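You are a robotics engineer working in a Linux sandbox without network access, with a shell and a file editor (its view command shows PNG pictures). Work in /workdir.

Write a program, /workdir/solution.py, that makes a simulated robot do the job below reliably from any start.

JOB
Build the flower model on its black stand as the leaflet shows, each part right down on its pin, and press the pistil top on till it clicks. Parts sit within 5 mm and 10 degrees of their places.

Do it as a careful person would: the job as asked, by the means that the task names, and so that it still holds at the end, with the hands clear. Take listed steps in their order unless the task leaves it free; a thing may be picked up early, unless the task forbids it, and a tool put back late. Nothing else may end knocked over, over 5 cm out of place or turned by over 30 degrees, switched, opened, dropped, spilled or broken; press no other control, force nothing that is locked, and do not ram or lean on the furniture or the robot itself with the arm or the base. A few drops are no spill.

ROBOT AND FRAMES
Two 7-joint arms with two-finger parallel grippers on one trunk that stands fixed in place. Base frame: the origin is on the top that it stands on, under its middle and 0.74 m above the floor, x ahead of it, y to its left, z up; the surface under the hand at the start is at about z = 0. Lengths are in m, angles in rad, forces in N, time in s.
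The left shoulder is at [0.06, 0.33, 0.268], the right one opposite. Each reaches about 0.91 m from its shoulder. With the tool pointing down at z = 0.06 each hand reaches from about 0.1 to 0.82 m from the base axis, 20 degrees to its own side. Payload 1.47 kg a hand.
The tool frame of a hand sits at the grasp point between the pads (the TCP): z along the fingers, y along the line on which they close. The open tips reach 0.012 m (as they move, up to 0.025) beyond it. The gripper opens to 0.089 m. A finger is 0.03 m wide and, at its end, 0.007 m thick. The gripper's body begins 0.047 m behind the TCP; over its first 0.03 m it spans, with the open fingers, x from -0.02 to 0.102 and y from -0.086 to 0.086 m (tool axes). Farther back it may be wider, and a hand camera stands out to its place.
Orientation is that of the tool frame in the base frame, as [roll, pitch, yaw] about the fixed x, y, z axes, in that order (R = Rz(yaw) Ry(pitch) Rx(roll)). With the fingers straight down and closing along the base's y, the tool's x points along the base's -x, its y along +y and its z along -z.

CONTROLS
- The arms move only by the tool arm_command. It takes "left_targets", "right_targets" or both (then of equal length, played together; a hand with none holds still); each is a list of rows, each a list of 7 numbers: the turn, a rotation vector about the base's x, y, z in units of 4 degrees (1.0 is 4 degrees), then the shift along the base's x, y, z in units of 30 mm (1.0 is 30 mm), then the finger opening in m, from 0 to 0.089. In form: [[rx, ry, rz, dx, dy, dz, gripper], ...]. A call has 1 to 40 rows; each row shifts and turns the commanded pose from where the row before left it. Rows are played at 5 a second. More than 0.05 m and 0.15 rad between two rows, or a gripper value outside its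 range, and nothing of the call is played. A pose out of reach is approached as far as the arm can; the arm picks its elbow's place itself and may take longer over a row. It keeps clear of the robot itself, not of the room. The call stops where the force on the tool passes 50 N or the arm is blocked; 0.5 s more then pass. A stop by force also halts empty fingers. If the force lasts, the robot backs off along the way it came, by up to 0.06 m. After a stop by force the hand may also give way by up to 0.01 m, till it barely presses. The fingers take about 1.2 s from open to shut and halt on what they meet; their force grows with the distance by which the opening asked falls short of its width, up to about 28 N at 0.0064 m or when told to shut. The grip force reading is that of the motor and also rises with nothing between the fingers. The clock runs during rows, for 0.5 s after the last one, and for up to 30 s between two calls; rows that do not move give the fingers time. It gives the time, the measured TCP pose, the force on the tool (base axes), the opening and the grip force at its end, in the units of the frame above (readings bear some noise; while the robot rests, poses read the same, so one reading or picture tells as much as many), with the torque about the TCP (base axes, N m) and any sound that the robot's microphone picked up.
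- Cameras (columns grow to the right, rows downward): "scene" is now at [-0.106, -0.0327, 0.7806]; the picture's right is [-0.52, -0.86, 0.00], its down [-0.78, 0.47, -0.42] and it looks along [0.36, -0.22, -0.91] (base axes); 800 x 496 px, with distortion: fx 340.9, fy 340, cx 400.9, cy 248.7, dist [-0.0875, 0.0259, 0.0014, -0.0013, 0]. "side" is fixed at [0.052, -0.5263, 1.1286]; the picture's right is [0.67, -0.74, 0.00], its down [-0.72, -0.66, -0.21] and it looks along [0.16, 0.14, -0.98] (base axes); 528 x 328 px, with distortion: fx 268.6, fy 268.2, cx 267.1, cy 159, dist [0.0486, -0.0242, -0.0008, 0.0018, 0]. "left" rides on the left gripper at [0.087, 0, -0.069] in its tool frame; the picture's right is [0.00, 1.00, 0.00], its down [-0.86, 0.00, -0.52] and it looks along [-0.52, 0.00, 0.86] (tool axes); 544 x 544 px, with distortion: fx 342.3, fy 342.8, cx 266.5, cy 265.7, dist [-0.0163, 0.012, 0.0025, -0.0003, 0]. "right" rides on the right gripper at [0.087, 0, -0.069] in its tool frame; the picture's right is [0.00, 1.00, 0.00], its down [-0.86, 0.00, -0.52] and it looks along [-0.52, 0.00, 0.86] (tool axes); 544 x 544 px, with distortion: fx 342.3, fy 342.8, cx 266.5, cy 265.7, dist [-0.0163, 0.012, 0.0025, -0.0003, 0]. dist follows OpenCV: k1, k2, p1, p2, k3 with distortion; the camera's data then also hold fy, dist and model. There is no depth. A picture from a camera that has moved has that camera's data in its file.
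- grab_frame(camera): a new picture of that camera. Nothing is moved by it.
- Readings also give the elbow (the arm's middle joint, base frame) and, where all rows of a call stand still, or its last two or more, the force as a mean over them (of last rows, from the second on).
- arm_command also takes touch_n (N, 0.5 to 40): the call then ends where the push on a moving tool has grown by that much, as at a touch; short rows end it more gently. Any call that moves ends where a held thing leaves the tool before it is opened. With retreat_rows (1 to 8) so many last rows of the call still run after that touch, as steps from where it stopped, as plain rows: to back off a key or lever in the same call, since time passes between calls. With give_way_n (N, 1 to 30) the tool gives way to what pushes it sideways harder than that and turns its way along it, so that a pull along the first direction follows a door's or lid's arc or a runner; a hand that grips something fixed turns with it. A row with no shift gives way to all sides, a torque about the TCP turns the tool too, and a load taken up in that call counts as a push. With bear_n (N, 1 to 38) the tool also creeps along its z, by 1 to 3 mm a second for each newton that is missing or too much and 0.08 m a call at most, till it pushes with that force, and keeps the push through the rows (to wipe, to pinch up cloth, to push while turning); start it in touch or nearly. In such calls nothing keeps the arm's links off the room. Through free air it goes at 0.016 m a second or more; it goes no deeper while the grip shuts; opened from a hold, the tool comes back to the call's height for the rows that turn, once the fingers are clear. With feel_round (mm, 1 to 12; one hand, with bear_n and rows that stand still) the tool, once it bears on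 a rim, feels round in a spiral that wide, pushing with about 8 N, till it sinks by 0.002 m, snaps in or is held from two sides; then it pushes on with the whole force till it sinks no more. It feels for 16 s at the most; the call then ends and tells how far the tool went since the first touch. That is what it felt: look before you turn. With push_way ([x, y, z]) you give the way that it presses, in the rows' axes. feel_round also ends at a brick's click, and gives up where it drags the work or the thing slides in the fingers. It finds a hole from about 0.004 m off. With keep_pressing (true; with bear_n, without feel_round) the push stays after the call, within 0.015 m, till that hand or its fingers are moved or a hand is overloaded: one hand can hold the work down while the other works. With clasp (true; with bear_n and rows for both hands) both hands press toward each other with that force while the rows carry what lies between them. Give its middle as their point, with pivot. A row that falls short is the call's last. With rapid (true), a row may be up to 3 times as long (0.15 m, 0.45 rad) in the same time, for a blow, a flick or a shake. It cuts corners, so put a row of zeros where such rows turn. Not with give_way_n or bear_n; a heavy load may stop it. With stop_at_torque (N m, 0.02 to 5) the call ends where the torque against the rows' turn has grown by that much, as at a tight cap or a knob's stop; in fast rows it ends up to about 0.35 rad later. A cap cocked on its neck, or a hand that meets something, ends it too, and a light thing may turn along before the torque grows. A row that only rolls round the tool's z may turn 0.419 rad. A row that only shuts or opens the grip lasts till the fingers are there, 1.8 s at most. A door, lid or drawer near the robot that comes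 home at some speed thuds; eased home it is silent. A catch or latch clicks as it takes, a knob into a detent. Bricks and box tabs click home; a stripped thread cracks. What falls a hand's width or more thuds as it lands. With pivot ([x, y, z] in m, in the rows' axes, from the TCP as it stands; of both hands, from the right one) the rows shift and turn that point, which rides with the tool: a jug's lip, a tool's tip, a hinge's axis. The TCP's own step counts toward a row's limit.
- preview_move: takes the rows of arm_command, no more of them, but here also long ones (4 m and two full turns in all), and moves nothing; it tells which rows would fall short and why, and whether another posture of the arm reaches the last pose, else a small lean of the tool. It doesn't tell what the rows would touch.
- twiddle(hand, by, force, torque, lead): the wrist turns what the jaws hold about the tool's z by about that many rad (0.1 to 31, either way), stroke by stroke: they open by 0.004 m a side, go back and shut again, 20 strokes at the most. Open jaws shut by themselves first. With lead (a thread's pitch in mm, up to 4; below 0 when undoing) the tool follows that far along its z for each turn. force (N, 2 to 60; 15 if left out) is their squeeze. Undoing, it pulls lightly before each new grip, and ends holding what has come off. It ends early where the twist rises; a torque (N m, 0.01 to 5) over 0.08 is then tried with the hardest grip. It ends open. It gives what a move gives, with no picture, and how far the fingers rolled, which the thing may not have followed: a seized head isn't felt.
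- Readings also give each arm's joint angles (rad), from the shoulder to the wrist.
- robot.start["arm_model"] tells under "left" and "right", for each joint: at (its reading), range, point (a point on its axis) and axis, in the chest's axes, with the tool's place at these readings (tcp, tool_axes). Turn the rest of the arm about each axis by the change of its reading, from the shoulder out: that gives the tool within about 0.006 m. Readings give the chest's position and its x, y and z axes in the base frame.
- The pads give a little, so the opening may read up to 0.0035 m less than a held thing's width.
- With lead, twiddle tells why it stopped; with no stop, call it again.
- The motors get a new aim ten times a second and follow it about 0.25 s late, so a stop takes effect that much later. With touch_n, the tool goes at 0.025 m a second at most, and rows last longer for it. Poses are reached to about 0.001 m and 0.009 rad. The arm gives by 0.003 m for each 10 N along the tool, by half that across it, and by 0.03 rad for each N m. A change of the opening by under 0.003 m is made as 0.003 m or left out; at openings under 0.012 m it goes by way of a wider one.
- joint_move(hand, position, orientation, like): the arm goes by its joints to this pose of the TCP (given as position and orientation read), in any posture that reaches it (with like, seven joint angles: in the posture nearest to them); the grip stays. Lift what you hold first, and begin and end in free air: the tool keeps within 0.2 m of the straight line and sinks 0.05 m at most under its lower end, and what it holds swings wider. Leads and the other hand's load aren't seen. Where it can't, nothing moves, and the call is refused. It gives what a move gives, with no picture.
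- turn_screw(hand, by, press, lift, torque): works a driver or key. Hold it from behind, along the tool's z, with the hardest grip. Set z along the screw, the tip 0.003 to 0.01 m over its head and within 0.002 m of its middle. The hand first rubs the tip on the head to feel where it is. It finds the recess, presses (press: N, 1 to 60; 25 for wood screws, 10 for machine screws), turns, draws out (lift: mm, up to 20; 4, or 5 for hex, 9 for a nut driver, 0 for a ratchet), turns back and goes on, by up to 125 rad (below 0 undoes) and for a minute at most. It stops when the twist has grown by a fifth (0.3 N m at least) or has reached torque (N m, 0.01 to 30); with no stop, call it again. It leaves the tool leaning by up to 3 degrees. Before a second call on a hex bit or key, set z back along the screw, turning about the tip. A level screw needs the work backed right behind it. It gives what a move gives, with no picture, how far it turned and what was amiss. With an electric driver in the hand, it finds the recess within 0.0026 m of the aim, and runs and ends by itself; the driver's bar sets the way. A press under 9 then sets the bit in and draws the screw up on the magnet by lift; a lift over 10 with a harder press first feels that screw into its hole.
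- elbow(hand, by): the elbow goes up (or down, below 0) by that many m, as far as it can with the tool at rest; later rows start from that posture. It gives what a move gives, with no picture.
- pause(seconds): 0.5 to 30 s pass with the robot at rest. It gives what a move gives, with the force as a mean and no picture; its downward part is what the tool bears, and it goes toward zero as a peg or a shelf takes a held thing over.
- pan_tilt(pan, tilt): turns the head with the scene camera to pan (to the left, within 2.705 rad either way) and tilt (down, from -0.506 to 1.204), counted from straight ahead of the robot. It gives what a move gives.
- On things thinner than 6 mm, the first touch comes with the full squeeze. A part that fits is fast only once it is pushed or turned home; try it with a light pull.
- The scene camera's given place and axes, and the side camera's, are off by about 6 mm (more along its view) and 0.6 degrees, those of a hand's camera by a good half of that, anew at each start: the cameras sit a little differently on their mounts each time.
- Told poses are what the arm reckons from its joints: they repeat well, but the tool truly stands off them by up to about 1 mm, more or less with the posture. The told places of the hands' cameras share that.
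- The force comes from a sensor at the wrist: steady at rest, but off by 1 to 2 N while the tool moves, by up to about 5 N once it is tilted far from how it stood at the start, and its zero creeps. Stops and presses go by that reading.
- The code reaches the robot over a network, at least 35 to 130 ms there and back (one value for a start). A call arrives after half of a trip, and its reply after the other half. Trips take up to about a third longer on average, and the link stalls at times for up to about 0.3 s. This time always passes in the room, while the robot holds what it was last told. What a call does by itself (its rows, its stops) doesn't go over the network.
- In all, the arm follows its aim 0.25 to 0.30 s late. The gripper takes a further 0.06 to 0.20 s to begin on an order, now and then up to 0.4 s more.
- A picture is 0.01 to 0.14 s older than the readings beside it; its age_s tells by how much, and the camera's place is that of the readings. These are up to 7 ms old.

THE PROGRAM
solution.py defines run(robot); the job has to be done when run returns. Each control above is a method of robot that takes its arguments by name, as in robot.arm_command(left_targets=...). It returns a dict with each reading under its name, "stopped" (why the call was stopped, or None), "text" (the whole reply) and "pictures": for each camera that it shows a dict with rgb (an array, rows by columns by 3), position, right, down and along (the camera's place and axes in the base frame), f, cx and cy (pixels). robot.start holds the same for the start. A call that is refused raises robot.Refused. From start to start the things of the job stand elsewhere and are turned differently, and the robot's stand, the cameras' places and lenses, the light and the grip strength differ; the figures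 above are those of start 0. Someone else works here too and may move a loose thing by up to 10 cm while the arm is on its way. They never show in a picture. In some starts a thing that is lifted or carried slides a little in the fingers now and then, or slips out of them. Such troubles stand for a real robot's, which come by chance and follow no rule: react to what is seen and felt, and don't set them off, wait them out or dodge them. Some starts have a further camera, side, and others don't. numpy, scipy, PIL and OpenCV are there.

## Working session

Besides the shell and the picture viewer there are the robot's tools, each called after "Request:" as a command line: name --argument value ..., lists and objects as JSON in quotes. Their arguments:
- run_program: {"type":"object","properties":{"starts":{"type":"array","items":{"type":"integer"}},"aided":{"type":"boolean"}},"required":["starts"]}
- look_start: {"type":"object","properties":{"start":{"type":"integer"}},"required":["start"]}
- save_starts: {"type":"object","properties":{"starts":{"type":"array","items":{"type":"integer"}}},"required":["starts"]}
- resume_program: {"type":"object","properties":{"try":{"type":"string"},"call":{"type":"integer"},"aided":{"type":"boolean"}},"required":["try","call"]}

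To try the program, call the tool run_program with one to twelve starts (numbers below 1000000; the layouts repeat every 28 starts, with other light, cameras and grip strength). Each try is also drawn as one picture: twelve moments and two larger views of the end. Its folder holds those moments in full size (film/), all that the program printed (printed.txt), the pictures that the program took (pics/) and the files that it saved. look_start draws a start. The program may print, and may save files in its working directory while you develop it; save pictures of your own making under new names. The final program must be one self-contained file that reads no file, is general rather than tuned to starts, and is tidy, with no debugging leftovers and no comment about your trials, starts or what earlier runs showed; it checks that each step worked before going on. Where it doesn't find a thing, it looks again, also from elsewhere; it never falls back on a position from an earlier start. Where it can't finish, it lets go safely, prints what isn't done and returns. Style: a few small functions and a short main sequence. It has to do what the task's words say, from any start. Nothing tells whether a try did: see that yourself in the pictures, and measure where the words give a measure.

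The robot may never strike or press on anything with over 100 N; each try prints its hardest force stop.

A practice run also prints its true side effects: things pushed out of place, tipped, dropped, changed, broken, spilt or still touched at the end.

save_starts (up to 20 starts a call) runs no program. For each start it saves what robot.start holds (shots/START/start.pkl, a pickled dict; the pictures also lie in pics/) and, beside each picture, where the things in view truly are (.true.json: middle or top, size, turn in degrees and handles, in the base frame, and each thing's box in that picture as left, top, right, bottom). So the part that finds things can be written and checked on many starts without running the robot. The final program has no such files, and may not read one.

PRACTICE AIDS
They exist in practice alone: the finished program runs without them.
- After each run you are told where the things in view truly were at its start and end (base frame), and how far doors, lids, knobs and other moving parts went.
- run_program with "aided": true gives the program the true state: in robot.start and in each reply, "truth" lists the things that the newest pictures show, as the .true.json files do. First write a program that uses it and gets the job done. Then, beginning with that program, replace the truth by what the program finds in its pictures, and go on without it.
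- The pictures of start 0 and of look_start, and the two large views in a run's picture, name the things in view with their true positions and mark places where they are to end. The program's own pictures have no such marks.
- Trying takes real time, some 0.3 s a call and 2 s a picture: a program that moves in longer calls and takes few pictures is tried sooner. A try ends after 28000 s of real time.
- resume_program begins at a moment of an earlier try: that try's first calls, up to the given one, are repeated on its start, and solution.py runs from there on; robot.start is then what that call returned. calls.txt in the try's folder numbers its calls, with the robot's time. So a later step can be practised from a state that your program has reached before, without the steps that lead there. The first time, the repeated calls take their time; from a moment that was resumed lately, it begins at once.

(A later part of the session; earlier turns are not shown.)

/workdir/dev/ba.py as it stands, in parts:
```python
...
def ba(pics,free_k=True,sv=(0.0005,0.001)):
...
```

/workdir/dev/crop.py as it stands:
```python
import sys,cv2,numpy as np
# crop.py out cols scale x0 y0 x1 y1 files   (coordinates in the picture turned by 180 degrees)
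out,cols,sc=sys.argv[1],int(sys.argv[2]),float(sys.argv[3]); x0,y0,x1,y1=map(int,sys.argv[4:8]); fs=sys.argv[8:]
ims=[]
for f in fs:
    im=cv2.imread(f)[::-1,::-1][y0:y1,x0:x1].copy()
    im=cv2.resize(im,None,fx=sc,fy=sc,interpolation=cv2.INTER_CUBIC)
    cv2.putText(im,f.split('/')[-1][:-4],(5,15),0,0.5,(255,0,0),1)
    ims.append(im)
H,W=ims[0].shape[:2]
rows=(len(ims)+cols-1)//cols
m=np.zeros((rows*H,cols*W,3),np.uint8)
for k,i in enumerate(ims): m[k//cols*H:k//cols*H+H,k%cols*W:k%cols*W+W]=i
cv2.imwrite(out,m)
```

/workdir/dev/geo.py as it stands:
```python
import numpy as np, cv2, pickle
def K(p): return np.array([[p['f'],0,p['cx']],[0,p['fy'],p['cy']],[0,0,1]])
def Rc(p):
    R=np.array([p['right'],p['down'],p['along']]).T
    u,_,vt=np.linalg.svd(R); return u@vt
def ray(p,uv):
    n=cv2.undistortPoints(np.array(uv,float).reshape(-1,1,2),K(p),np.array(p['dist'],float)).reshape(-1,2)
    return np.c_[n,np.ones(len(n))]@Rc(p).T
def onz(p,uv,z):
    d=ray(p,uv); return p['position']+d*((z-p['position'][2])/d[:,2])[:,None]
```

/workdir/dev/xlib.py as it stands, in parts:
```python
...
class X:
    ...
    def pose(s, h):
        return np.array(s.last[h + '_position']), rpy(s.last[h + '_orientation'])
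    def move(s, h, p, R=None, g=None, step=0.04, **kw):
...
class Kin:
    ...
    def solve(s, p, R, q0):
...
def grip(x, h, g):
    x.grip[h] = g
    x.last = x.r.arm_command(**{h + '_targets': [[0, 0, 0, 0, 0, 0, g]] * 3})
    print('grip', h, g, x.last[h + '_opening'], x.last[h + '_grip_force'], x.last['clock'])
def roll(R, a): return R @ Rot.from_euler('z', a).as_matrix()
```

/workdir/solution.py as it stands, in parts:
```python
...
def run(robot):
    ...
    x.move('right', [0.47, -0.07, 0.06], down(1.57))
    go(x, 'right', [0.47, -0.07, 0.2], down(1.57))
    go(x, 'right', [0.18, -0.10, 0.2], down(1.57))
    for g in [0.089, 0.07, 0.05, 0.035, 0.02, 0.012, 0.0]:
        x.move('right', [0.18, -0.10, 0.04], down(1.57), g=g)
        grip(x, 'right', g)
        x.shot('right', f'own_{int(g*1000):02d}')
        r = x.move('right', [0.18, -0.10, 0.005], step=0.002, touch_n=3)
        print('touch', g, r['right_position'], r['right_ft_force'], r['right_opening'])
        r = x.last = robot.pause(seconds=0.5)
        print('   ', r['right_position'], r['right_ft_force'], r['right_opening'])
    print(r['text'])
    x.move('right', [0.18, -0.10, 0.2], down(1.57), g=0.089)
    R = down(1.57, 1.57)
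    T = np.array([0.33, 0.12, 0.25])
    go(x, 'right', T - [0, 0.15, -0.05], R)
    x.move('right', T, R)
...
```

```bash
cd /workdir
cat > dev/mv.py <<'EOF'
"""modelling toolkit"""
import numpy as np, cv2, pickle
from scipy.spatial.transform import Rotation as Rot
MM=1e-3
def pose(R=None,p=(0,0,0)):
    T=np.eye(4); T[:3,3]=p
    if R is not None: T[:3,:3]=R
    return T
def turn(axis,a,p=(0,0,0)): return pose(Rot.from_euler(axis,a).as_matrix(),p)
def app(T,X): return np.asarray(X)@T[:3,:3].T+T[:3,3]
def six(z): return pose(Rot.from_rotvec(z[3:6]).as_matrix(),z[:3])
inv=np.linalg.inv
MOUNT=pose(np.array([[0,1,0],[-0.85619,0,-0.51667],[-0.51667,0,0.85619]]).T,(0.0867,0,-0.0692))
MOUNT[:3,:3]=Rot.from_matrix(MOUNT[:3,:3]).as_matrix()
def loft(rings):
    rings=np.array(rings,float); k,n=rings.shape[:2]
    V=np.vstack([rings.reshape(-1,3),rings[0].mean(0),rings[-1].mean(0)])
    a=(np.arange(k-1)[:,None]*n+np.arange(n)).ravel(); b=a-a%n+(a+1)%n
    i=np.arange(n); j=(i+1)%n; top=(k-1)*n
    F=np.vstack([np.c_[a,b,b+n],np.c_[a,b+n,a+n],np.c_[j,i,i*0+k*n],np.c_[i+top,j+top,i*0+k*n+1]])
    return V,F
def lathe(prof,n=24,sy=1):
    a=np.arange(n)*2*np.pi/n
    return loft([np.c_[r*np.cos(a),sy*r*np.sin(a),np.full(n,z)] for r,z in prof])
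def taper(prof,c=(0,0)):
    return loft([[(c[0]+sx*hx,c[1]+sy*hy,z) for sx,sy in((1,1),(-1,1),(-1,-1),(1,-1))] for hx,hy,z in prof])
def box(lo,hi):
    c=(np.array(lo)+hi)/2;h=(np.array(hi)-lo)/2
    return taper([(h[0],h[1],lo[2]),(h[0],h[1],hi[2])],c)
def moved(T,s):
    return app(T,s[0]),(s[1] if np.linalg.det(T[:3,:3])>0 else s[1][:,::-1])
def verts(solids): return np.vstack([s[0] for s in solids])
class Mesh:
    def __init__(s,solids,crease=0.8):
        off=np.cumsum([0]+[len(v) for v,_ in solids])
        s.V=verts(solids); s.F=np.vstack([f+o for (_,f),o in zip(solids,off)])
        s.solid=np.repeat(np.arange(len(solids)),np.diff(off))
        t=s.V[s.F]; n=np.cross(t[:,1]-t[:,0],t[:,2]-t[:,0]); s.N=n/(np.linalg.norm(n,axis=1)[:,None]+1e-20)
        e=np.sort(s.F[:,[0,1,1,2,2,0]].reshape(-1,2),axis=1); o=np.lexsort(e.T)
        s.E=e[o[::2]]; s.EF=(o//3).reshape(-1,2)
        s.crease=(s.N[s.EF[:,0]]*s.N[s.EF[:,1]]).sum(1)<crease
class View:
    def __init__(s,pic,T):
        s.rgb=pic['rgb']; s.T=T; s.f=np.array([pic['f'],pic['fy']]); s.c=np.array([pic['cx'],pic['cy']]); s.d=pic['dist']
        x=s.rgb.astype(np.float32)+12; t=x.sum(2)
        s.feat=cv2.GaussianBlur(np.dstack([np.sqrt(t/400),4*(x[...,1]-x[...,0])/t,4*(x[...,2]-x[...,1])/t]),(0,0),0.6)
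    def px(s,X):
        x,y=X[:,0]/X[:,2],X[:,1]/X[:,2]; r=np.minimum(x*x+y*y,2); k=1+s.d[0]*r+s.d[1]*r*r
        return np.c_[x*k+2*s.d[2]*x*y+s.d[3]*(r+2*x*x),y*k+s.d[2]*(r+2*y*y)+2*s.d[3]*x*y]*s.f+s.c
    def proj(s,X): return s.px(app(inv(s.T),X))
    def ray(s,uv):
        K=np.array([[s.f[0],0,s.c[0]],[0,s.f[1],s.c[1]],[0,0,1]])
        n=cv2.undistortPoints(np.array(uv,float).reshape(-1,1,2),K,np.array(s.d,float)).reshape(-1,2)
        return np.c_[n,np.ones(len(n))]@s.T[:3,:3].T
def hidden(X,tris,slack=0.0006):
    """X, tris in camera frame"""
    tris=tris[(tris[:,:,2]>0.005).all(1)]
    n=np.cross(tris[:,1]-tris[:,0],tris[:,2]-tris[:,0]); d=(n*tris[:,0]).sum(1)
    tris,n,d=tris[d<-1e-16],n[d<-1e-16],d[d<-1e-16]
    X32=X.astype(np.float32)
    ins=np.ones((len(X),len(tris)),bool)
    for k in range(3): ins&=X32@np.cross(tris[:,k],tris[:,(k+1)%3]).astype(np.float32).T<0
    i,j=np.nonzero(ins)
    t=d[j]/(X[i]*n[j]).sum(1)
    out=np.zeros(len(X),bool); out[i[(1-t)*X[i,2]>slack]]=True
    return out
def contour(m,T,v,occ=None,step=3.0,creases=True,rng=np.random.default_rng(0)):
    C=inv(v.T)@T; V=app(C,m.V); eye=inv(C)[:3,3]
    front=(m.N*(eye-m.V[m.F[:,0]])).sum(1)>0
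    fa,fb=front[m.EF[:,0]],front[m.EF[:,1]]
    sil=fa!=fb; e=np.nonzero((sil|(creases&m.crease&fa))&(V[m.E,2]>0.02).all(1))[0]
    a,b=v.px(V[m.E[e,0]]),v.px(V[m.E[e,1]]); L=np.linalg.norm(b-a,axis=1)
    cum=np.r_[0,np.cumsum(L)]; s=np.arange(step/2,cum[-1],step); k=np.searchsorted(cum,s)-1; t=(s-cum[k])/L[k]
    tan=(b-a)[k]/L[k,None]; n=np.c_[-tan[:,1],tan[:,0]]; e=e[k]
    X=V[m.E[e,0]]*(1-t[:,None])+V[m.E[e,1]]*t[:,None]; uv=v.px(X)
    N=(m.N[m.EF[e]].sum(1))@C[:3,:3].T
    n*=np.where(((v.px(X+N*1e-4)-uv)*n).sum(1)<0,-1,1)[:,None]
    tris=V[m.F]
    if occ is not None: tris=np.vstack([tris,app(inv(v.T),occ.reshape(-1,3)).reshape(-1,3,3)])
    ok=((uv>4)&(uv<np.array(v.rgb.shape[1::-1])-5)).all(1)
    Xo=X.copy(); Xo[:,:2]+=n*(0.3*X[:,2:]/v.f)
    ok[ok]=~hidden(Xo[ok],tris)
    return dict(e=e[ok],t=t[ok],uv=uv[ok],n=n[ok],sil=sil[e[ok]],X=X[ok])
def edges(v,uv,n,reach):
    s=np.arange(-reach-1.5,reach+1.6,0.5,dtype=np.float32)
    P=(uv[:,None]+n[:,None]*s[:,None]).astype(np.float32); tan=(n[:,None,::-1]*[1,-1]).astype(np.float32)
    prof=sum(cv2.remap(v.feat,P+k*tan,None,cv2.INTER_LINEAR,borderMode=cv2.BORDER_REPLICATE) for k in(-1,0,1))/3
    g=np.linalg.norm(prof[:,3:]-prof[:,:-3],axis=2)/1.5; s=(s[3:]+s[:-3])/2
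    peak=(g[:,1:-1]>=g[:,:-2])&(g[:,1:-1]>g[:,2:])
    sc=peak*np.sqrt(g[:,1:-1])*np.exp(-0.5*(s[1:-1]/(0.8*reach))**2)
    k=sc.argmax(1)+1; i=np.arange(len(k)); a,b,c=g[i,k-1],g[i,k],g[i,k+1]
    return s[k]+0.25*np.clip((a-c)/(a-2*b+c-1e-9),-1,1),b*(sc.max(1)>0)
def load(f,hand='right',err=np.zeros(6)):
    d=pickle.load(open(f,'rb')); p=d['pic']
    Rc=Rot.from_matrix(np.array([p['right'],p['down'],p['along']]).T).as_matrix()
    tool=pose(Rc@MOUNT[:3,:3].T,d[hand+'_position'])
    v=View(p,tool@MOUNT@six(err)); v.tool=tool; v.d_=d; v.name=f.split('/')[-1][:-4]; v.opening=d[hand+'_opening']
    return v
ERR12=np.r_[np.array([-0.47,-1.18,-0.75])*MM,np.radians([-0.006,0.334,-0.472])]
def draw(v,cs,sc=3,boxp=None,pad=25):
    uv=np.vstack([c['uv'] for c in cs]) if cs else None
    if boxp is None:
        lo=np.maximum(uv.min(0)-pad,0).astype(int); hi=np.minimum(uv.max(0)+pad,543).astype(int)
    else: lo,hi=np.array(boxp[:2]),np.array(boxp[2:])
    if sc>20: sc=sc/max(hi-lo)
    im=cv2.resize(v.rgb[lo[1]:hi[1],lo[0]:hi[0],::-1],None,fx=sc,fy=sc,interpolation=cv2.INTER_CUBIC)
    for c in cs:
        for p,s in zip((c['uv']-lo+0.5)*sc-0.5,c['sil']): cv2.circle(im,tuple((p*16).round().astype(int)),14,(255,255,0) if s else (255,0,255),-1,cv2.LINE_AA,4)
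    im=im[::-1,::-1].copy(); cv2.putText(im,getattr(v,'name',''),(3,12),0,0.45,(255,0,0),1)
    return im
def sheet(ims,cols,out):
    H=max(i.shape[0] for i in ims);W=max(i.shape[1] for i in ims); rows=(len(ims)+cols-1)//cols
    m=np.zeros((rows*H,cols*W,3),np.uint8)
    for k,i in enumerate(ims): m[k//cols*H:k//cols*H+i.shape[0],k%cols*W:k%cols*W+i.shape[1]]=i
    cv2.imwrite(out,m)
def shapefit(build,z0,sig,views,place,reaches=(6,4,3,2,2,1.5,1.5),occ=None,viewsig=(0.00025,0.0005),creases=True,step=2.5,reg=None,keep=None):
    """build(z)->solids (mm params); place(z,view)->T; sig: prior sigma per param (0 = fixed)"""
    z=np.array(z0,float); sig=np.array(sig,float); fr=np.nonzero(sig>0)[0]; nv=len(views); D=np.zeros((nv,6))
    T0=[v.T.copy() for v in views]; sv=np.repeat(viewsig,3)
    for reach in reaches:
        m=Mesh(build(z)); dz=[]
        for j in fr:
            zz=z.copy(); zz[j]+=1e-3; dz.append((zz,verts(build(zz))))
        Js=[];rs=[];ws=[]
        for i,v in enumerate(views):
            T=place(z,v); c=contour(m,T,v,None if occ is None else occ(v),step,creases)
            if keep is not None:
                k=keep(m,c,v); c={a:b[k] for a,b in c.items()}
            if len(c['t'])==0: continue
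            d,g=edges(v,c['uv'],c['n'],reach)
            def pts(V): return V[m.E[c['e'],0]]*(1-c['t'][:,None])+V[m.E[c['e'],1]]*c['t'][:,None]
            J=np.zeros((len(d),len(fr)+6*nv))
            for k,(zz,V) in enumerate(dz): J[:,k]=((v.proj(app(place(zz,v),pts(V)))-c['uv'])*c['n']).sum(1)/1e-3
            for k in range(6):
                e=np.zeros(6);e[k]=1e-6
                J[:,len(fr)+6*i+k]=((v.px(app(inv(six(e)),c['X']))-c['uv'])*c['n']).sum(1)/1e-6
            Js.append(J);rs.append(d);ws.append(np.minimum(g/0.06,1)**2)
        J=np.vstack(Js);r=np.concatenate(rs);w0=np.concatenate(ws)
        P=np.r_[1/sig[fr]**2,np.tile(1/sv**2,nv)]; x0=np.r_[(z-z0)[fr],D.ravel()]; x=np.zeros(len(P))
        Hr=np.zeros((len(P),len(P)));br=np.zeros(len(P))
        if reg is not None:
            r0=reg(z);Jr=np.array([(reg(zz)-r0)/1e-3 for zz,_ in dz]).T; Hr[:len(fr),:len(fr)]=Jr.T@Jr; br[:len(fr)]=-Jr.T@r0
        for it in range(6):
            w=w0/(1+((r-J@x)/max(0.4,reach/4))**2)
            x=np.linalg.solve(J.T@(J*w[:,None])+np.diag(P)+Hr,J.T@(w*r)-P*x0+br)
        z[fr]+=x[:len(fr)]; D+=x[len(fr):].reshape(nv,6)
        for v,T,dd in zip(views,T0,D): v.T=T@six(dd)
    print('n',len(r),'median |r|',np.median(np.abs(r-J@x)[w0>0.5]).round(3),'view corr mm',(D[:,:3].std(0)*1000).round(2))
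    return z
EOF
cat > dev/fit_stand.py <<'EOF'
import sys,glob; sys.path.insert(0,'/workdir/dev')
from mv import *
P=dict(x=(319-1,2),y=(51+.8,2),z=(0,0),yaw=(-178,2),rb=(100,2),hb=(22,2),cb=(3,1),rd=(76,2),zd=(76,2),td=(4,1),rs=(43,2),zs=(84,2),ra=(62,2),wa=(7,1),
  rleaf=(88,2),aleaf=(52,2),rsep=(64,2),rpet=(55,2),rsta=(32,2),fl=(4.3,1),ft=(1.4,.5),fh=(13,2),fc=(2.5,1),fl2=(3,1),ft2=(.6,.5),sr=(2.2,.5),sh=(10,2),cr=(2.5,.5),ch=(32,2),fhl=(13,2),fhp=(13,2))
names=list(P)
def build(z):
    p=dict(zip(names,z)); g=type('G',(),p)
    S=[lathe([(g.rb,0),(g.rb,g.hb-g.cb),(g.rb-g.cb,g.hb)],72),lathe([(g.rd,g.zd-g.td),(g.rd,g.zd)],72),lathe([(g.rs,g.zd),(g.rs,g.zs)],48)]
    def flat(h): return taper([(g.fl,g.ft,0),(g.fl,g.ft,h-g.fc),(g.fl2,g.ft2,h)])
    def rnd(r,h): return lathe([(r,0),(r,h-2.5),(r*.45,h)],12)
    for k in range(5):
        a=np.radians(72*k)
        S.append(moved(turn('z',a),box((g.rs-3,-g.wa,g.zd),(g.ra,g.wa,g.zs))))
        S.append(moved(turn('z',a)@pose(p=(g.rpet,0,g.zs)),flat(g.fhp)))
        S.append(moved(turn('z',a+np.pi/5)@pose(p=(g.rsep,0,g.zd)),flat(g.fh)))
        S.append(moved(turn('z',a+np.pi/5)@pose(p=(g.rsta,0,g.zs)),rnd(g.sr,g.sh)))
    for s in(1,-1): S.append(moved(turn('z',np.pi+s*np.radians(g.aleaf))@pose(p=(g.rleaf,0,g.hb)),flat(g.fhl)))
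    S.append(moved(pose(p=(0,0,g.zs)),rnd(g.cr,g.ch)))
    return [(v*MM,f) for v,f in S]
def place(z,v): return turn('z',np.radians(z[3]+90),z[:3]*MM)
if __name__=='__main__':
    views=[load(f,err=ERR12) for f in sorted(glob.glob('runs/004_start12/stand_*.pkl'))]
    z0=np.array([P[n][0] for n in names],float); sig=[P[n][1] for n in names]
    z=z0
    if len(sys.argv)>1: z=shapefit(build,z0,sig,views,place,(8,6,5,4,3,3,2,2,1.5,1.5))
    print({n:round(float(a),2) for n,a in zip(names,z)})
    m=Mesh(build(z))
    sheet([draw(v,[contour(m,place(z,v),v)],900,pad=5) for v in [views[i] for i in(0,4,10,14)]],2,'my/a.png')
EOF
time python3 dev/fit_stand.py 1
```

```text
n 23515 median |r| 0.302 view corr mm [0.16 0.1  0.24]
{'x': 317.58, 'y': 50.69, 'z': 0.0, 'yaw': -178.15, 'rb': 99.81, 'hb': 15.55, 'cb': -0.01, 'rd': 76.67, 'zd': 77.07, 'td': 6.3, 'rs': 40.55, 'zs': 78.68, 'ra': 57.56, 'wa': 7.57, 'rleaf': 88.02, 'aleaf': 52.09, 'rsep': 61.01, 'rpet': 58.01, 'rsta': 30.99, 'fl': 4.49, 'ft': 1.46, 'fh': 8.71, 'fc': 2.31, 'fl2': 4.71, 'ft2': 1.58, 'sr': 1.8, 'sh': 12.76, 'cr': 2.35, 'ch': 36.63, 'fhl': 19.19, 'fhp': 16.04}
real	0m6.266s
user	0m11.019s
sys	0m0.339s
```

View /workdir/my/a.png

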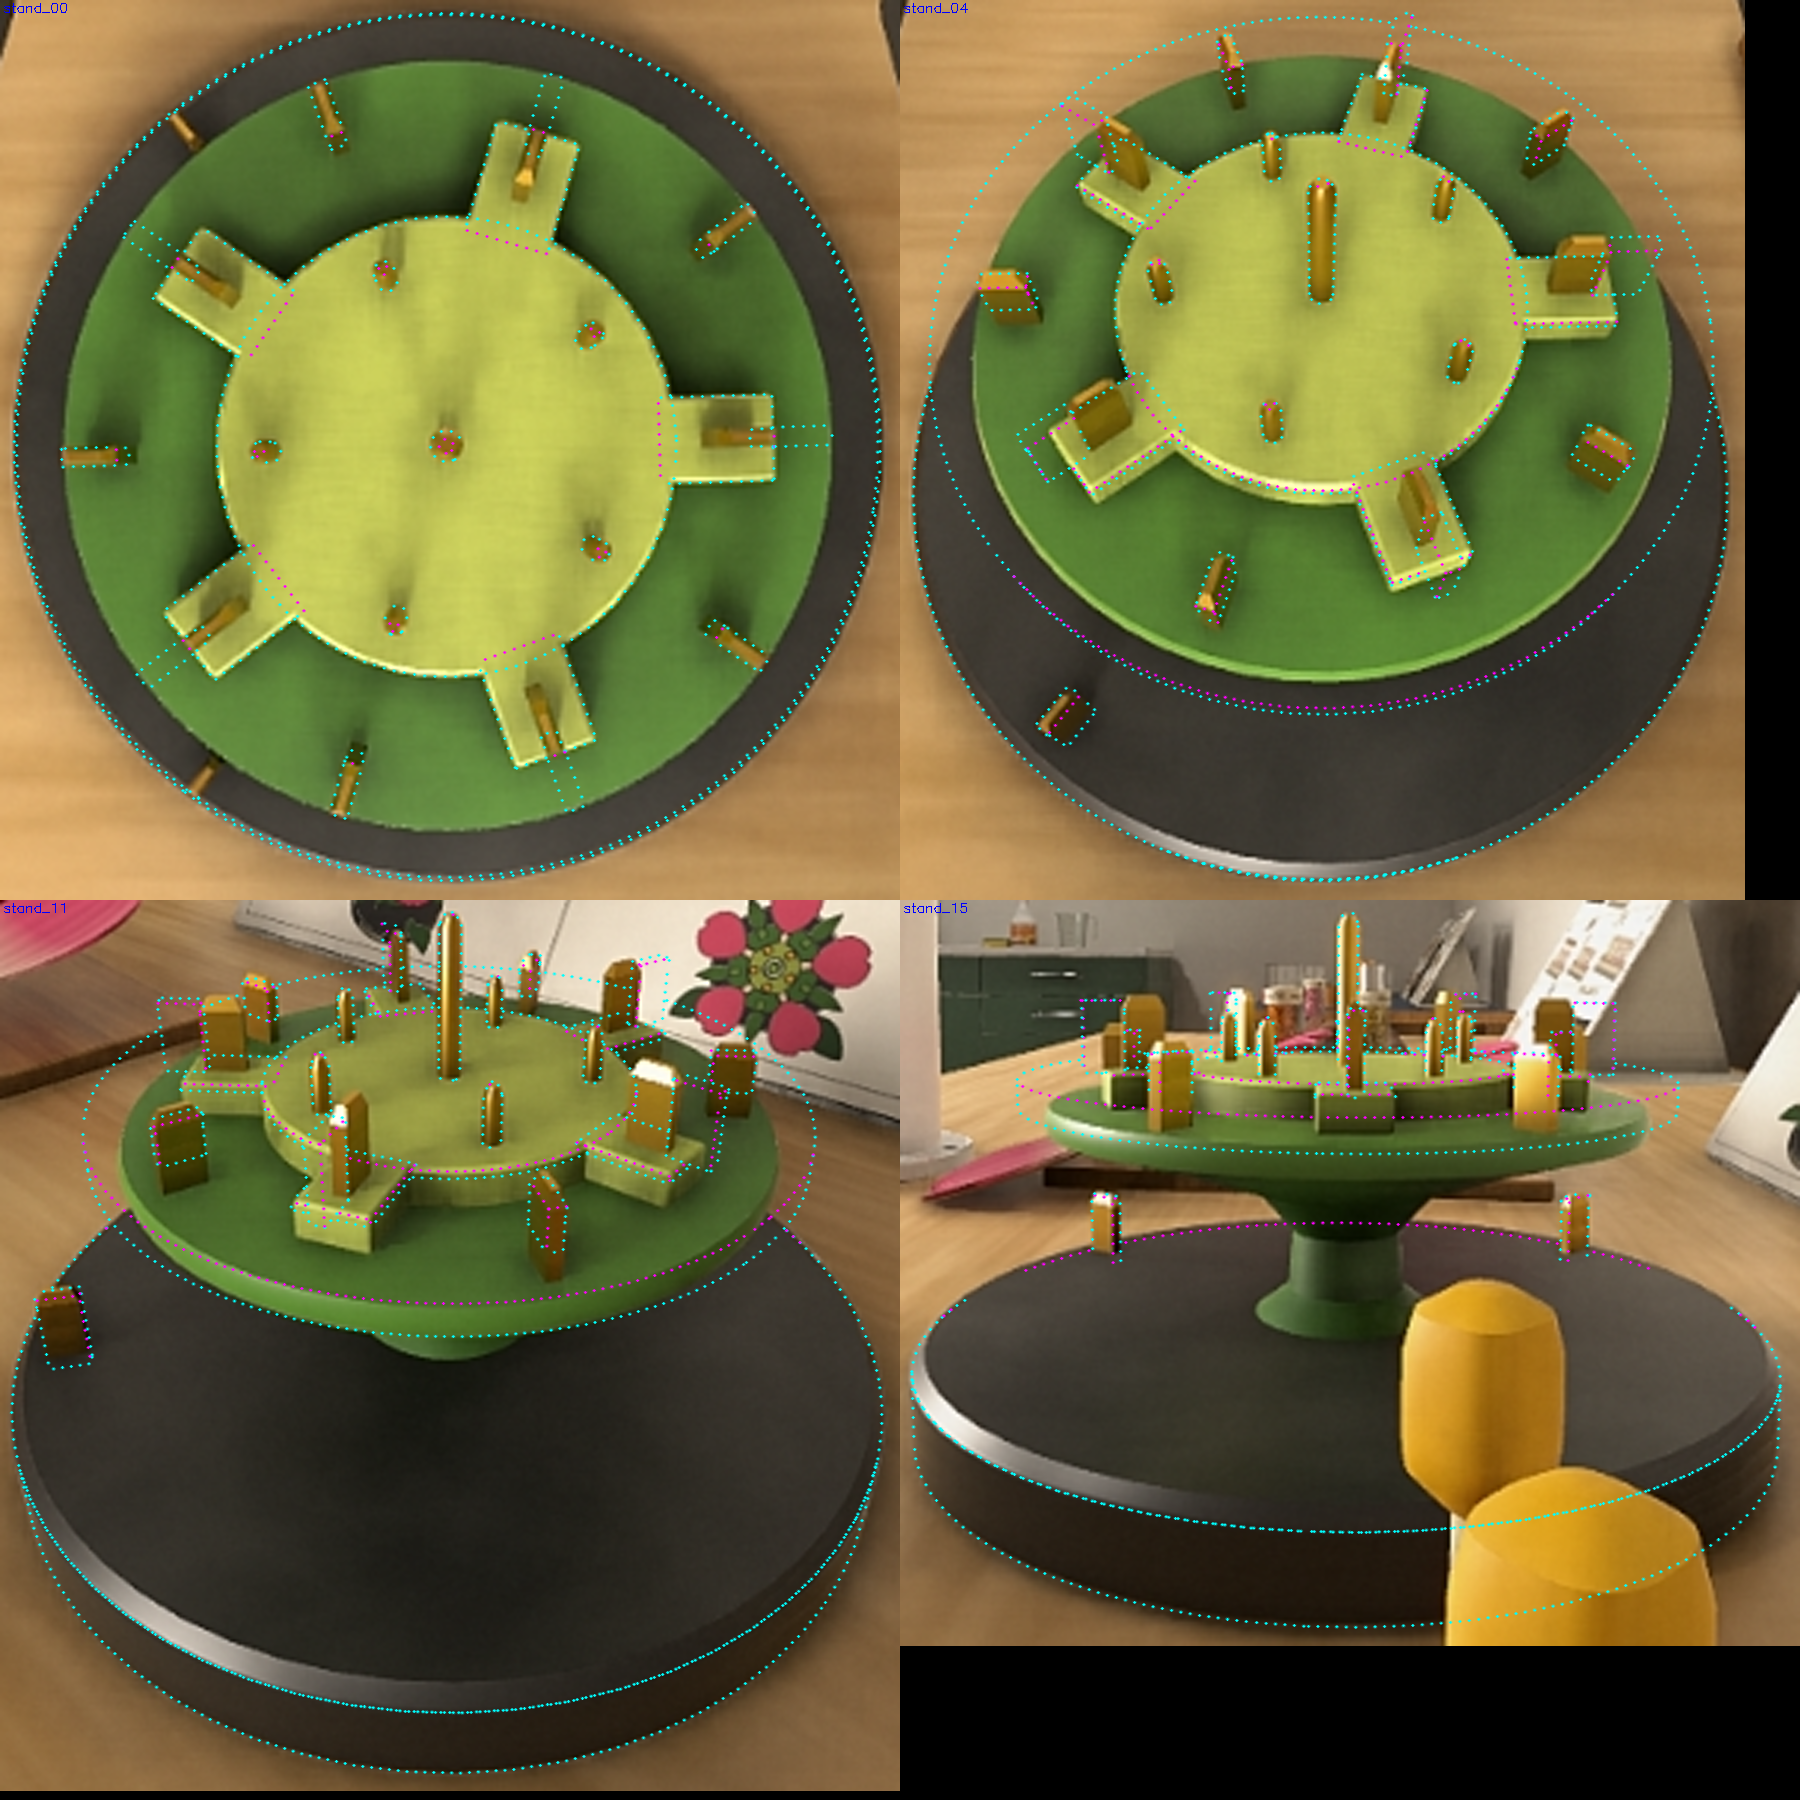

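```bash
cd /workdir; python3 - <<'EOF'
import re
s=open('dev/fit_stand.py').read()
a=s.index('P=dict');b=s.index('names=')
s=s[:a]+'''P=dict(x=(317.6,2),y=(50.7,2),z=(0,0),yaw=(-178.15,2),rb=(100,2),hb=(18.5,2),cb=(3,1),rd=(71.5,2),zd=(70.5,2),td=(3,1),rs=(40.5,2),zs=(78.7,2),ra=(57.6,2),wa=(7.5,1),
  rleaf=(88,2),aleaf=(52,2),rsep=(61.5,2),rpet=(50,2),rsta=(31,2),fl=(4.4,1),ft=(1.4,.5),fh=(15.5,2),fc=(2,1),fl2=(3.2,1),ft2=(.6,.5),sr=(1.9,.5),sh=(12.8,2),cr=(2.4,.5),ch=(36.8,2),fhl=(16,2),fhp=(16,2),rd2=(70,1),td2=(6,1))
'''+s[b:]
s=s.replace("lathe([(g.rd,g.zd-g.td),(g.rd,g.zd)],72)","lathe([(g.rd-6,g.zd-g.td2-1),(g.rd,g.zd-g.td),(g.rd2,g.zd)],72)").replace("(8,6,5,4,3,3,2,2,1.5,1.5)","(4,4,3,3,2,2,2,1.5,1.5,1.5)").replace("(0,4,10,14)","(4,10)").replace("Mesh(build(z))","Mesh(build(z),0.9)")
open('dev/fit_stand.py','w').write(s)
s=open('dev/mv.py').read().replace("crease=0.8","crease=0.85");open('dev/mv.py','w').write(s)
EOF
time python3 dev/fit_stand.py 1
```

```text
n 26715 median |r| 0.309 view corr mm [0.17 0.12 0.33]
{'x': 317.57, 'y': 50.81, 'z': 0.0, 'yaw': -178.15, 'rb': 99.99, 'hb': 18.56, 'cb': 2.75, 'rd': 71.21, 'zd': 71.26, 'td': 5.75, 'rs': 40.52, 'zs': 78.77, 'ra': 57.43, 'wa': 7.49, 'rleaf': 88.17, 'aleaf': 51.97, 'rsep': 61.08, 'rpet': 49.04, 'rsta': 31.01, 'fl': 4.46, 'ft': 1.44, 'fh': 13.96, 'fc': 2.07, 'fl2': 4.55, 'ft2': 1.56, 'sr': 1.8, 'sh': 12.67, 'cr': 2.34, 'ch': 36.62, 'fhl': 17.08, 'fhp': 16.16, 'rd2': 70.36, 'td2': 6.08}
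real	0m6.464s
user	0m11.972s
sys	0m0.308s
```

View /workdir/my/a.png

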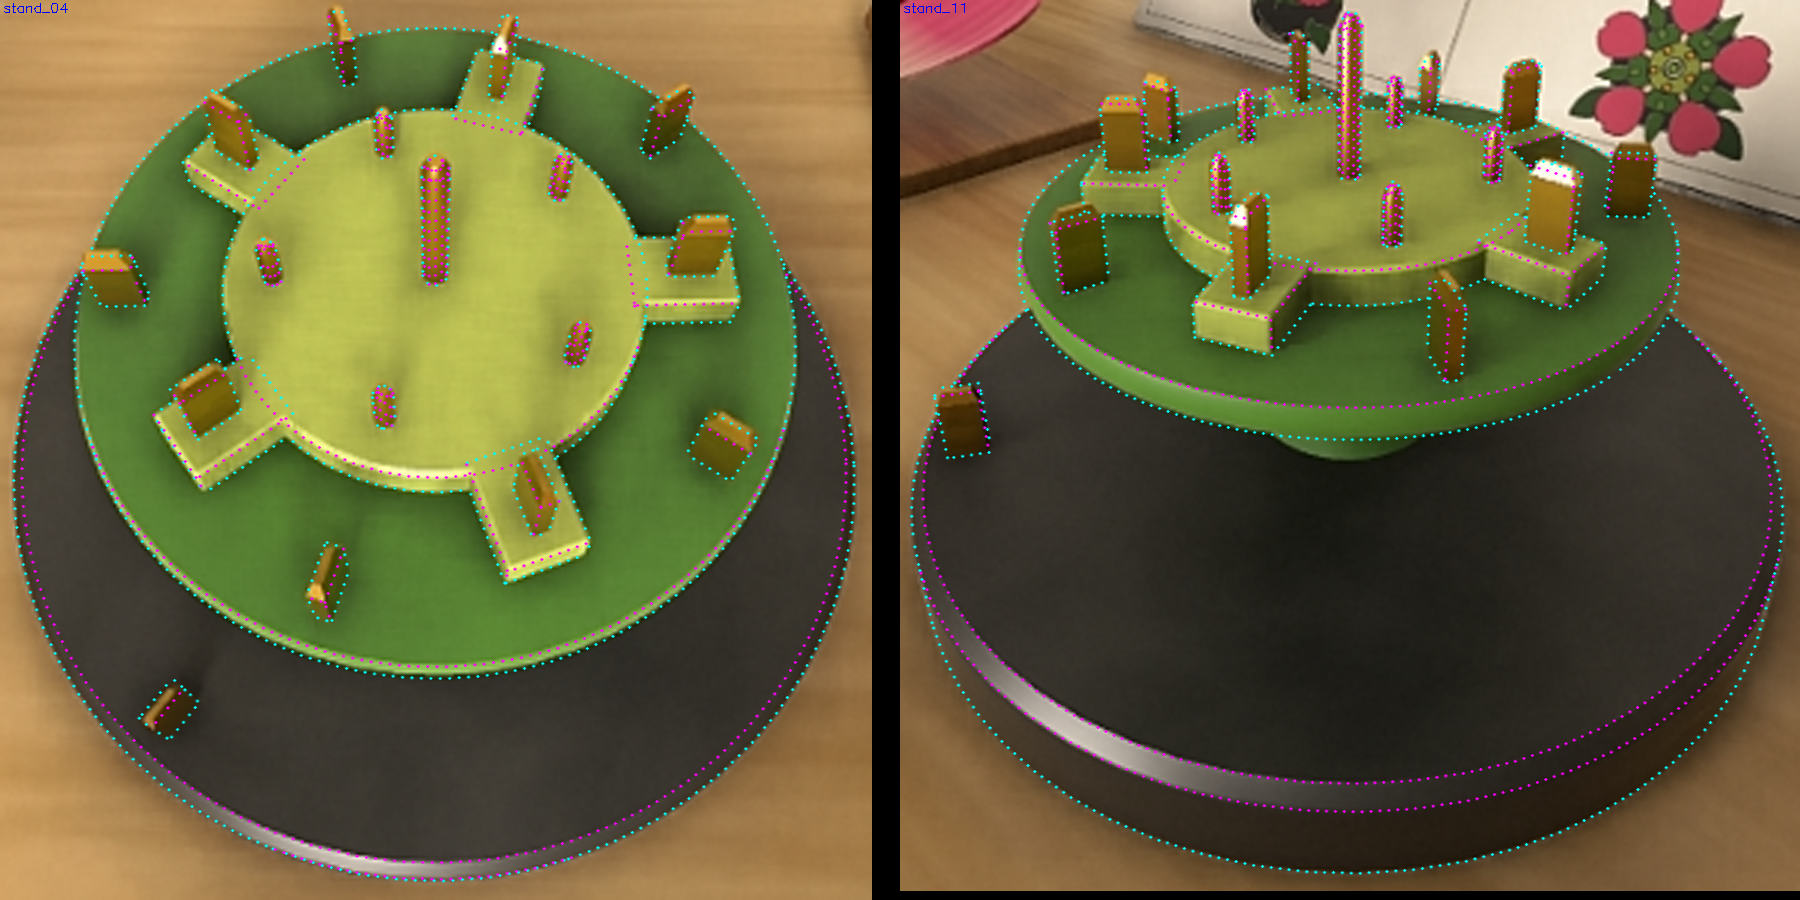

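```bash
cd /workdir
R=runs/005_start12; python3 dev/crop.py my/a.png 2 3.3 0 0 272 250 $R/own_{89,12}.png; python3 dev/crop.py my/b.png 3 2.5 140 100 410 400 $R/grip_0_0_13.png $R/grip_0_0_open.png $R/grip_2_0_13.png; python3 -c "
import cv2,numpy as np
a=cv2.imread('my/a.png');b=cv2.imread('my/b.png')
g=lambda x:(255*(x/255.)**0.6).astype(np.uint8)
b=cv2.resize(b,(a.shape[1],b.shape[0]*a.shape[1]//b.shape[1]))
cv2.imwrite('my/a.png',np.vstack([g(a),b]))"
```

```text
(no output)
```

View /workdir/my/a.png

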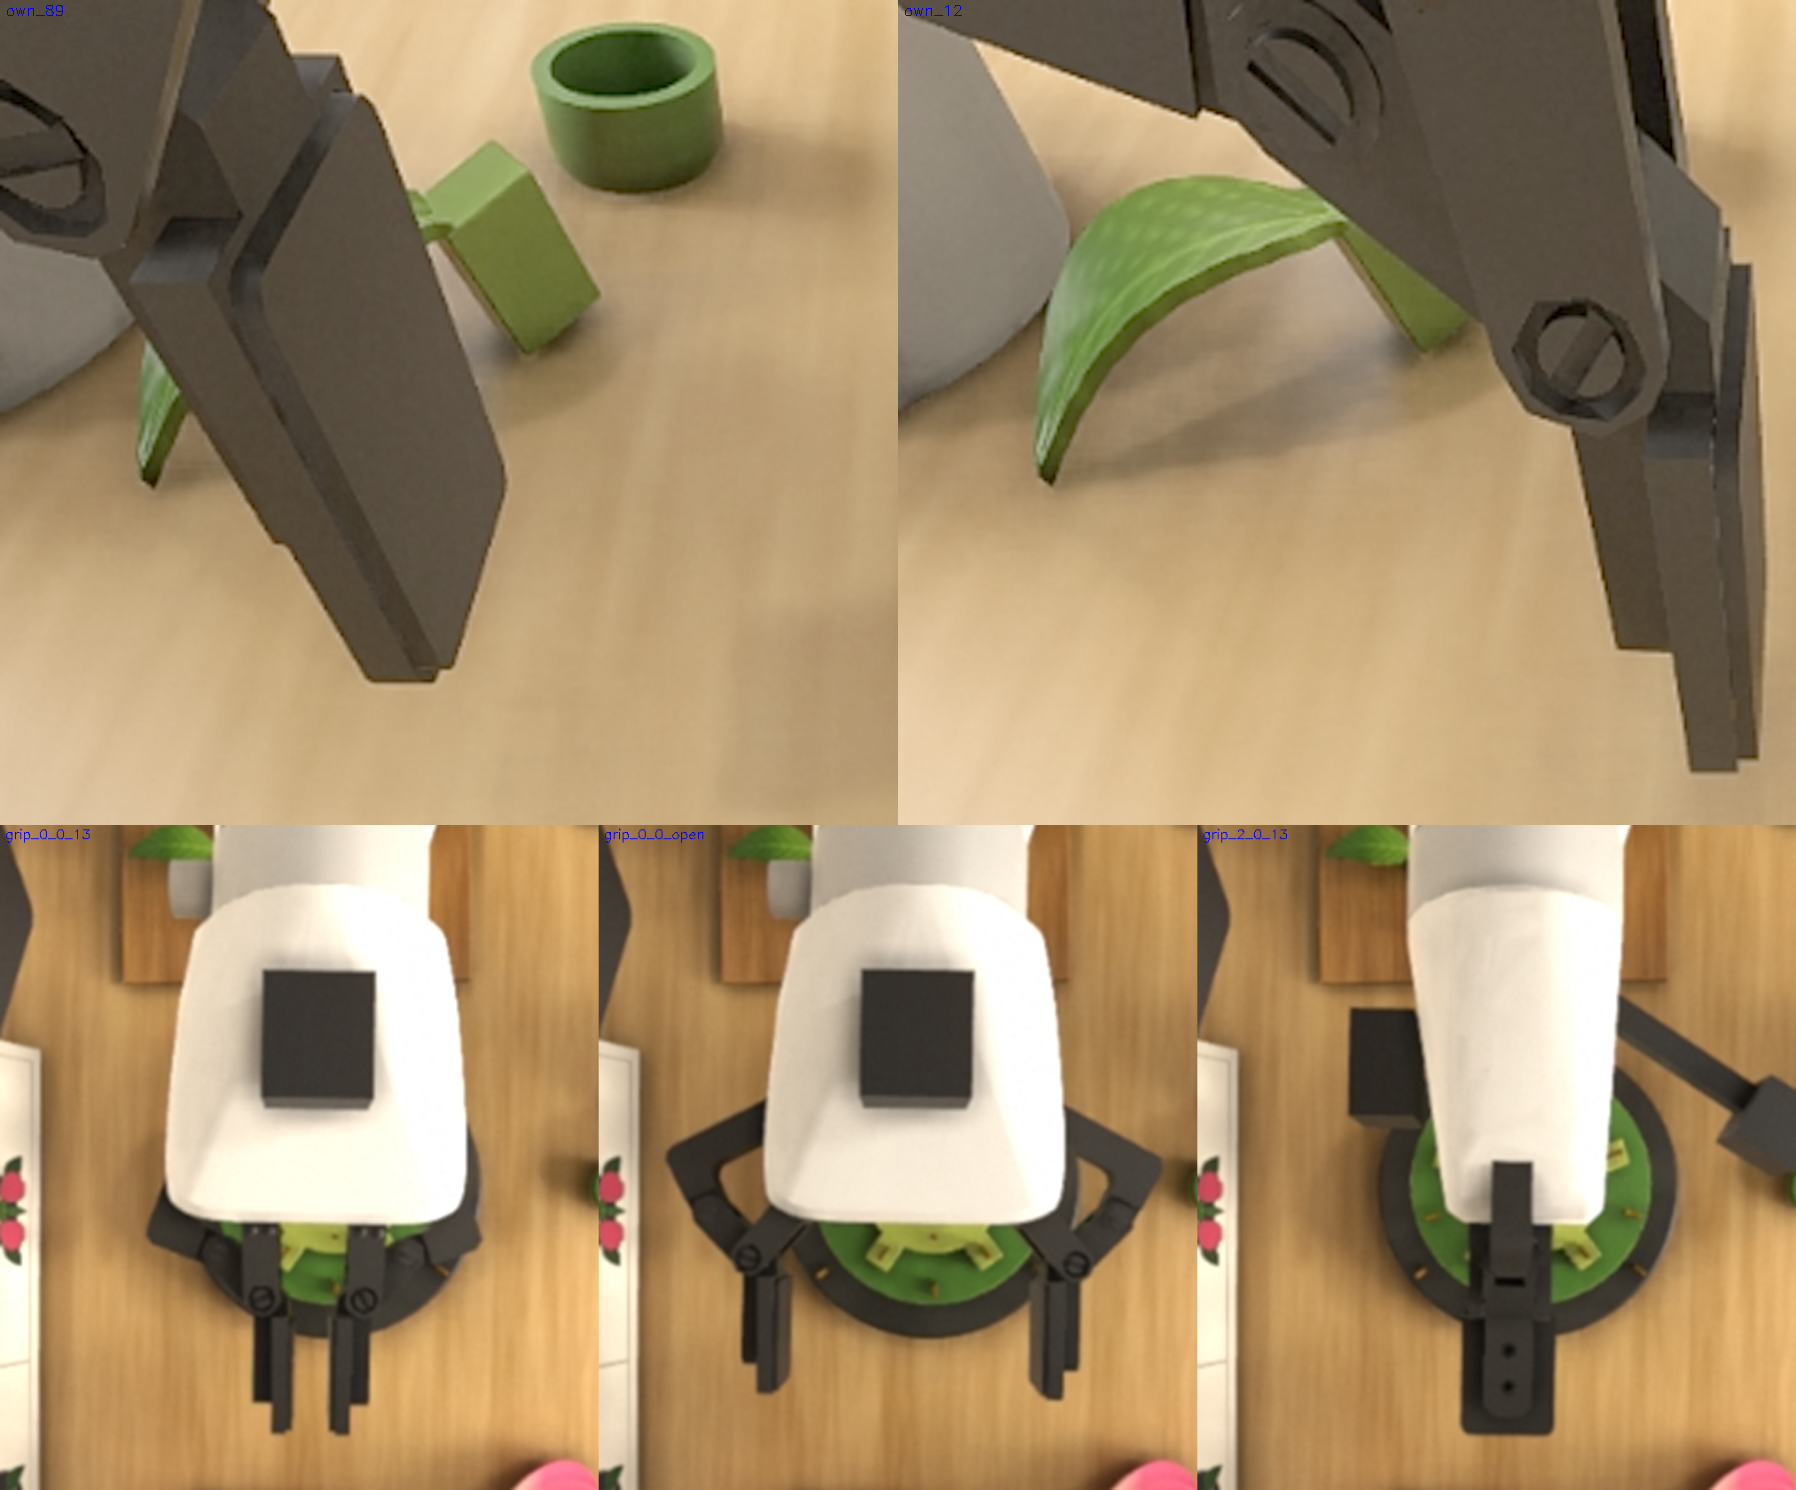

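```bash
cd /workdir; cat > dev/fit_finger.py <<'EOF'
import sys,glob; sys.path.insert(0,'/workdir/dev')
from mv import *
P=dict(dx=(0,1),dy=(0,1),dz=(0,1),rx=(0,.1),ry=(0,.1),rz=(0,.1),y0=(0,1),pw=(15,1),pe=(1,1),pl=(38,2),pt=(2,1),pc=(1.5,1),bw=(16,1),bl=(39,2),bt=(7,1),bc=(2,1),rw=(8,2),re=(7,2),rt=(13,2),rc=(5,2))
names=list(P)
def reach(w): return 55*np.sqrt(1-((w/2-9)/55)**2)-30
def plate(hw,z0,z1,c,y0,y1):
    o=[(hw,z1-c),(hw-c,z1),(c-hw,z1),(-hw,z1-c),(-hw,z0+c),(c-hw,z0),(hw-c,z0),(hw,z0+c)][::-1]
    return loft([[(x,y,z) for x,z in o] for y in(y0,y1)])
def build(z):
    g=type('G',(),dict(zip(names,z)))
    S=[plate(g.pw,-g.pl,-g.pe,g.pc,g.y0,g.pt),plate(g.bw,-g.bl,0,g.bc,g.pt,g.bt),plate(g.rw,-45,-g.re,g.rc,g.bt,g.rt)]
    return [(v*MM,f) for v,f in S]
def place(z,v):
    w=v.opening/MM
    return v.tool@six(np.r_[z[:3]*MM,np.radians(z[3:6])])@v.M@pose(p=np.array([0,w/2,reach(w)])*MM)
if __name__=='__main__':
    views=[]
    for f in sorted(glob.glob('runs/005_start12/own_*.pkl'))[1:]:
        for M in(np.eye(4),turn('z',np.pi)):
            v=load(f,err=ERR12);v.M=M;views.append(v)
    z0=np.array([P[n][0] for n in names],float); sig=[P[n][1] for n in names]
    def keep(m,c,v):
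        X=m.V[m.E[c['e'],0]]*(1-c['t'][:,None])+m.V[m.E[c['e'],1]]*c['t'][:,None]
        o=c['uv']+c['n']*5; o=np.clip(o.round().astype(int),0,543)
        return (v.rgb[o[:,1],o[:,0],0]>90)&(X[:,2]>-0.040)
    z=shapefit(build,z0,sig,views,place,(6,5,4,3,3,2,2,2,1.5,1.5,1.5),viewsig=(1e-5,1e-5),creases=False,keep=keep,step=1.5)
    print({n:round(float(a),2) for n,a in zip(names,z)})
    m=Mesh(build(z))
    sheet([draw(v,[contour(m,place(z,v),v,creases=False)],600,pad=5) for v in [views[i] for i in(0,6,11)]],3,'my/a.png')
    g=[load(f'runs/005_start12/{n}.pkl','left') for n in('grip_0_0_13','grip_0_0_open','grip_2_0_13')]
    ims=[]
    for v,ax in zip(g,(1,1,0)):
        T=pose(Rot.from_euler('xyz',v.d_['right_orientation']).as_matrix(),v.d_['right_position'])
        us=np.arange(-110,111,0.4)*MM; zs=np.arange(-200,35,0.4)*MM
        U,Z=np.meshgrid(us,zs); X=np.zeros((U.size,3));X[:,ax]=U.ravel();X[:,2]=Z.ravel()
        im=cv2.remap(v.rgb[:,:,::-1],v.proj(app(T,X)).reshape(*U.shape,2).astype(np.float32),None,cv2.INTER_CUBIC)
        for u in range(-100,101,20): cv2.line(im,(int((u+110)/.4),0),(int((u+110)/.4),999),(255,100,0),1); cv2.putText(im,str(u),(int((u+110)/.4)+2,12),0,0.4,(0,0,255))
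        for u in range(-180,35,20): cv2.line(im,(0,int((u+200)/.4)),(999,int((u+200)/.4)),(255,100,0),1); cv2.putText(im,str(u),(0,int((u+200)/.4)-2),0,0.4,(0,0,255))
        ims.append(im)
    sheet(ims,3,'my/b.png')
    a=cv2.imread('my/a.png');b=cv2.imread('my/b.png'); sheet([a,b],1,'my/a.png')
EOF
time python3 dev/fit_finger.py 1
```

```text
n 2498 median |r| 0.151 view corr mm [0.01 0.   0.  ]
{'dx': -0.08, 'dy': -0.13, 'dz': -0.31, 'rx': -0.02, 'ry': -0.08, 'rz': 0.05, 'y0': 0.03, 'pw': 14.61, 'pe': 1.05, 'pl': 38.06, 'pt': 2.08, 'pc': 1.77, 'bw': 15.9, 'bl': 40.93, 'bt': 6.98, 'bc': 2.32, 'rw': 7.69, 're': 6.55, 'rt': 13.99, 'rc': 4.57}
real	0m1.727s
user	0m2.691s
sys	0m0.171s
```

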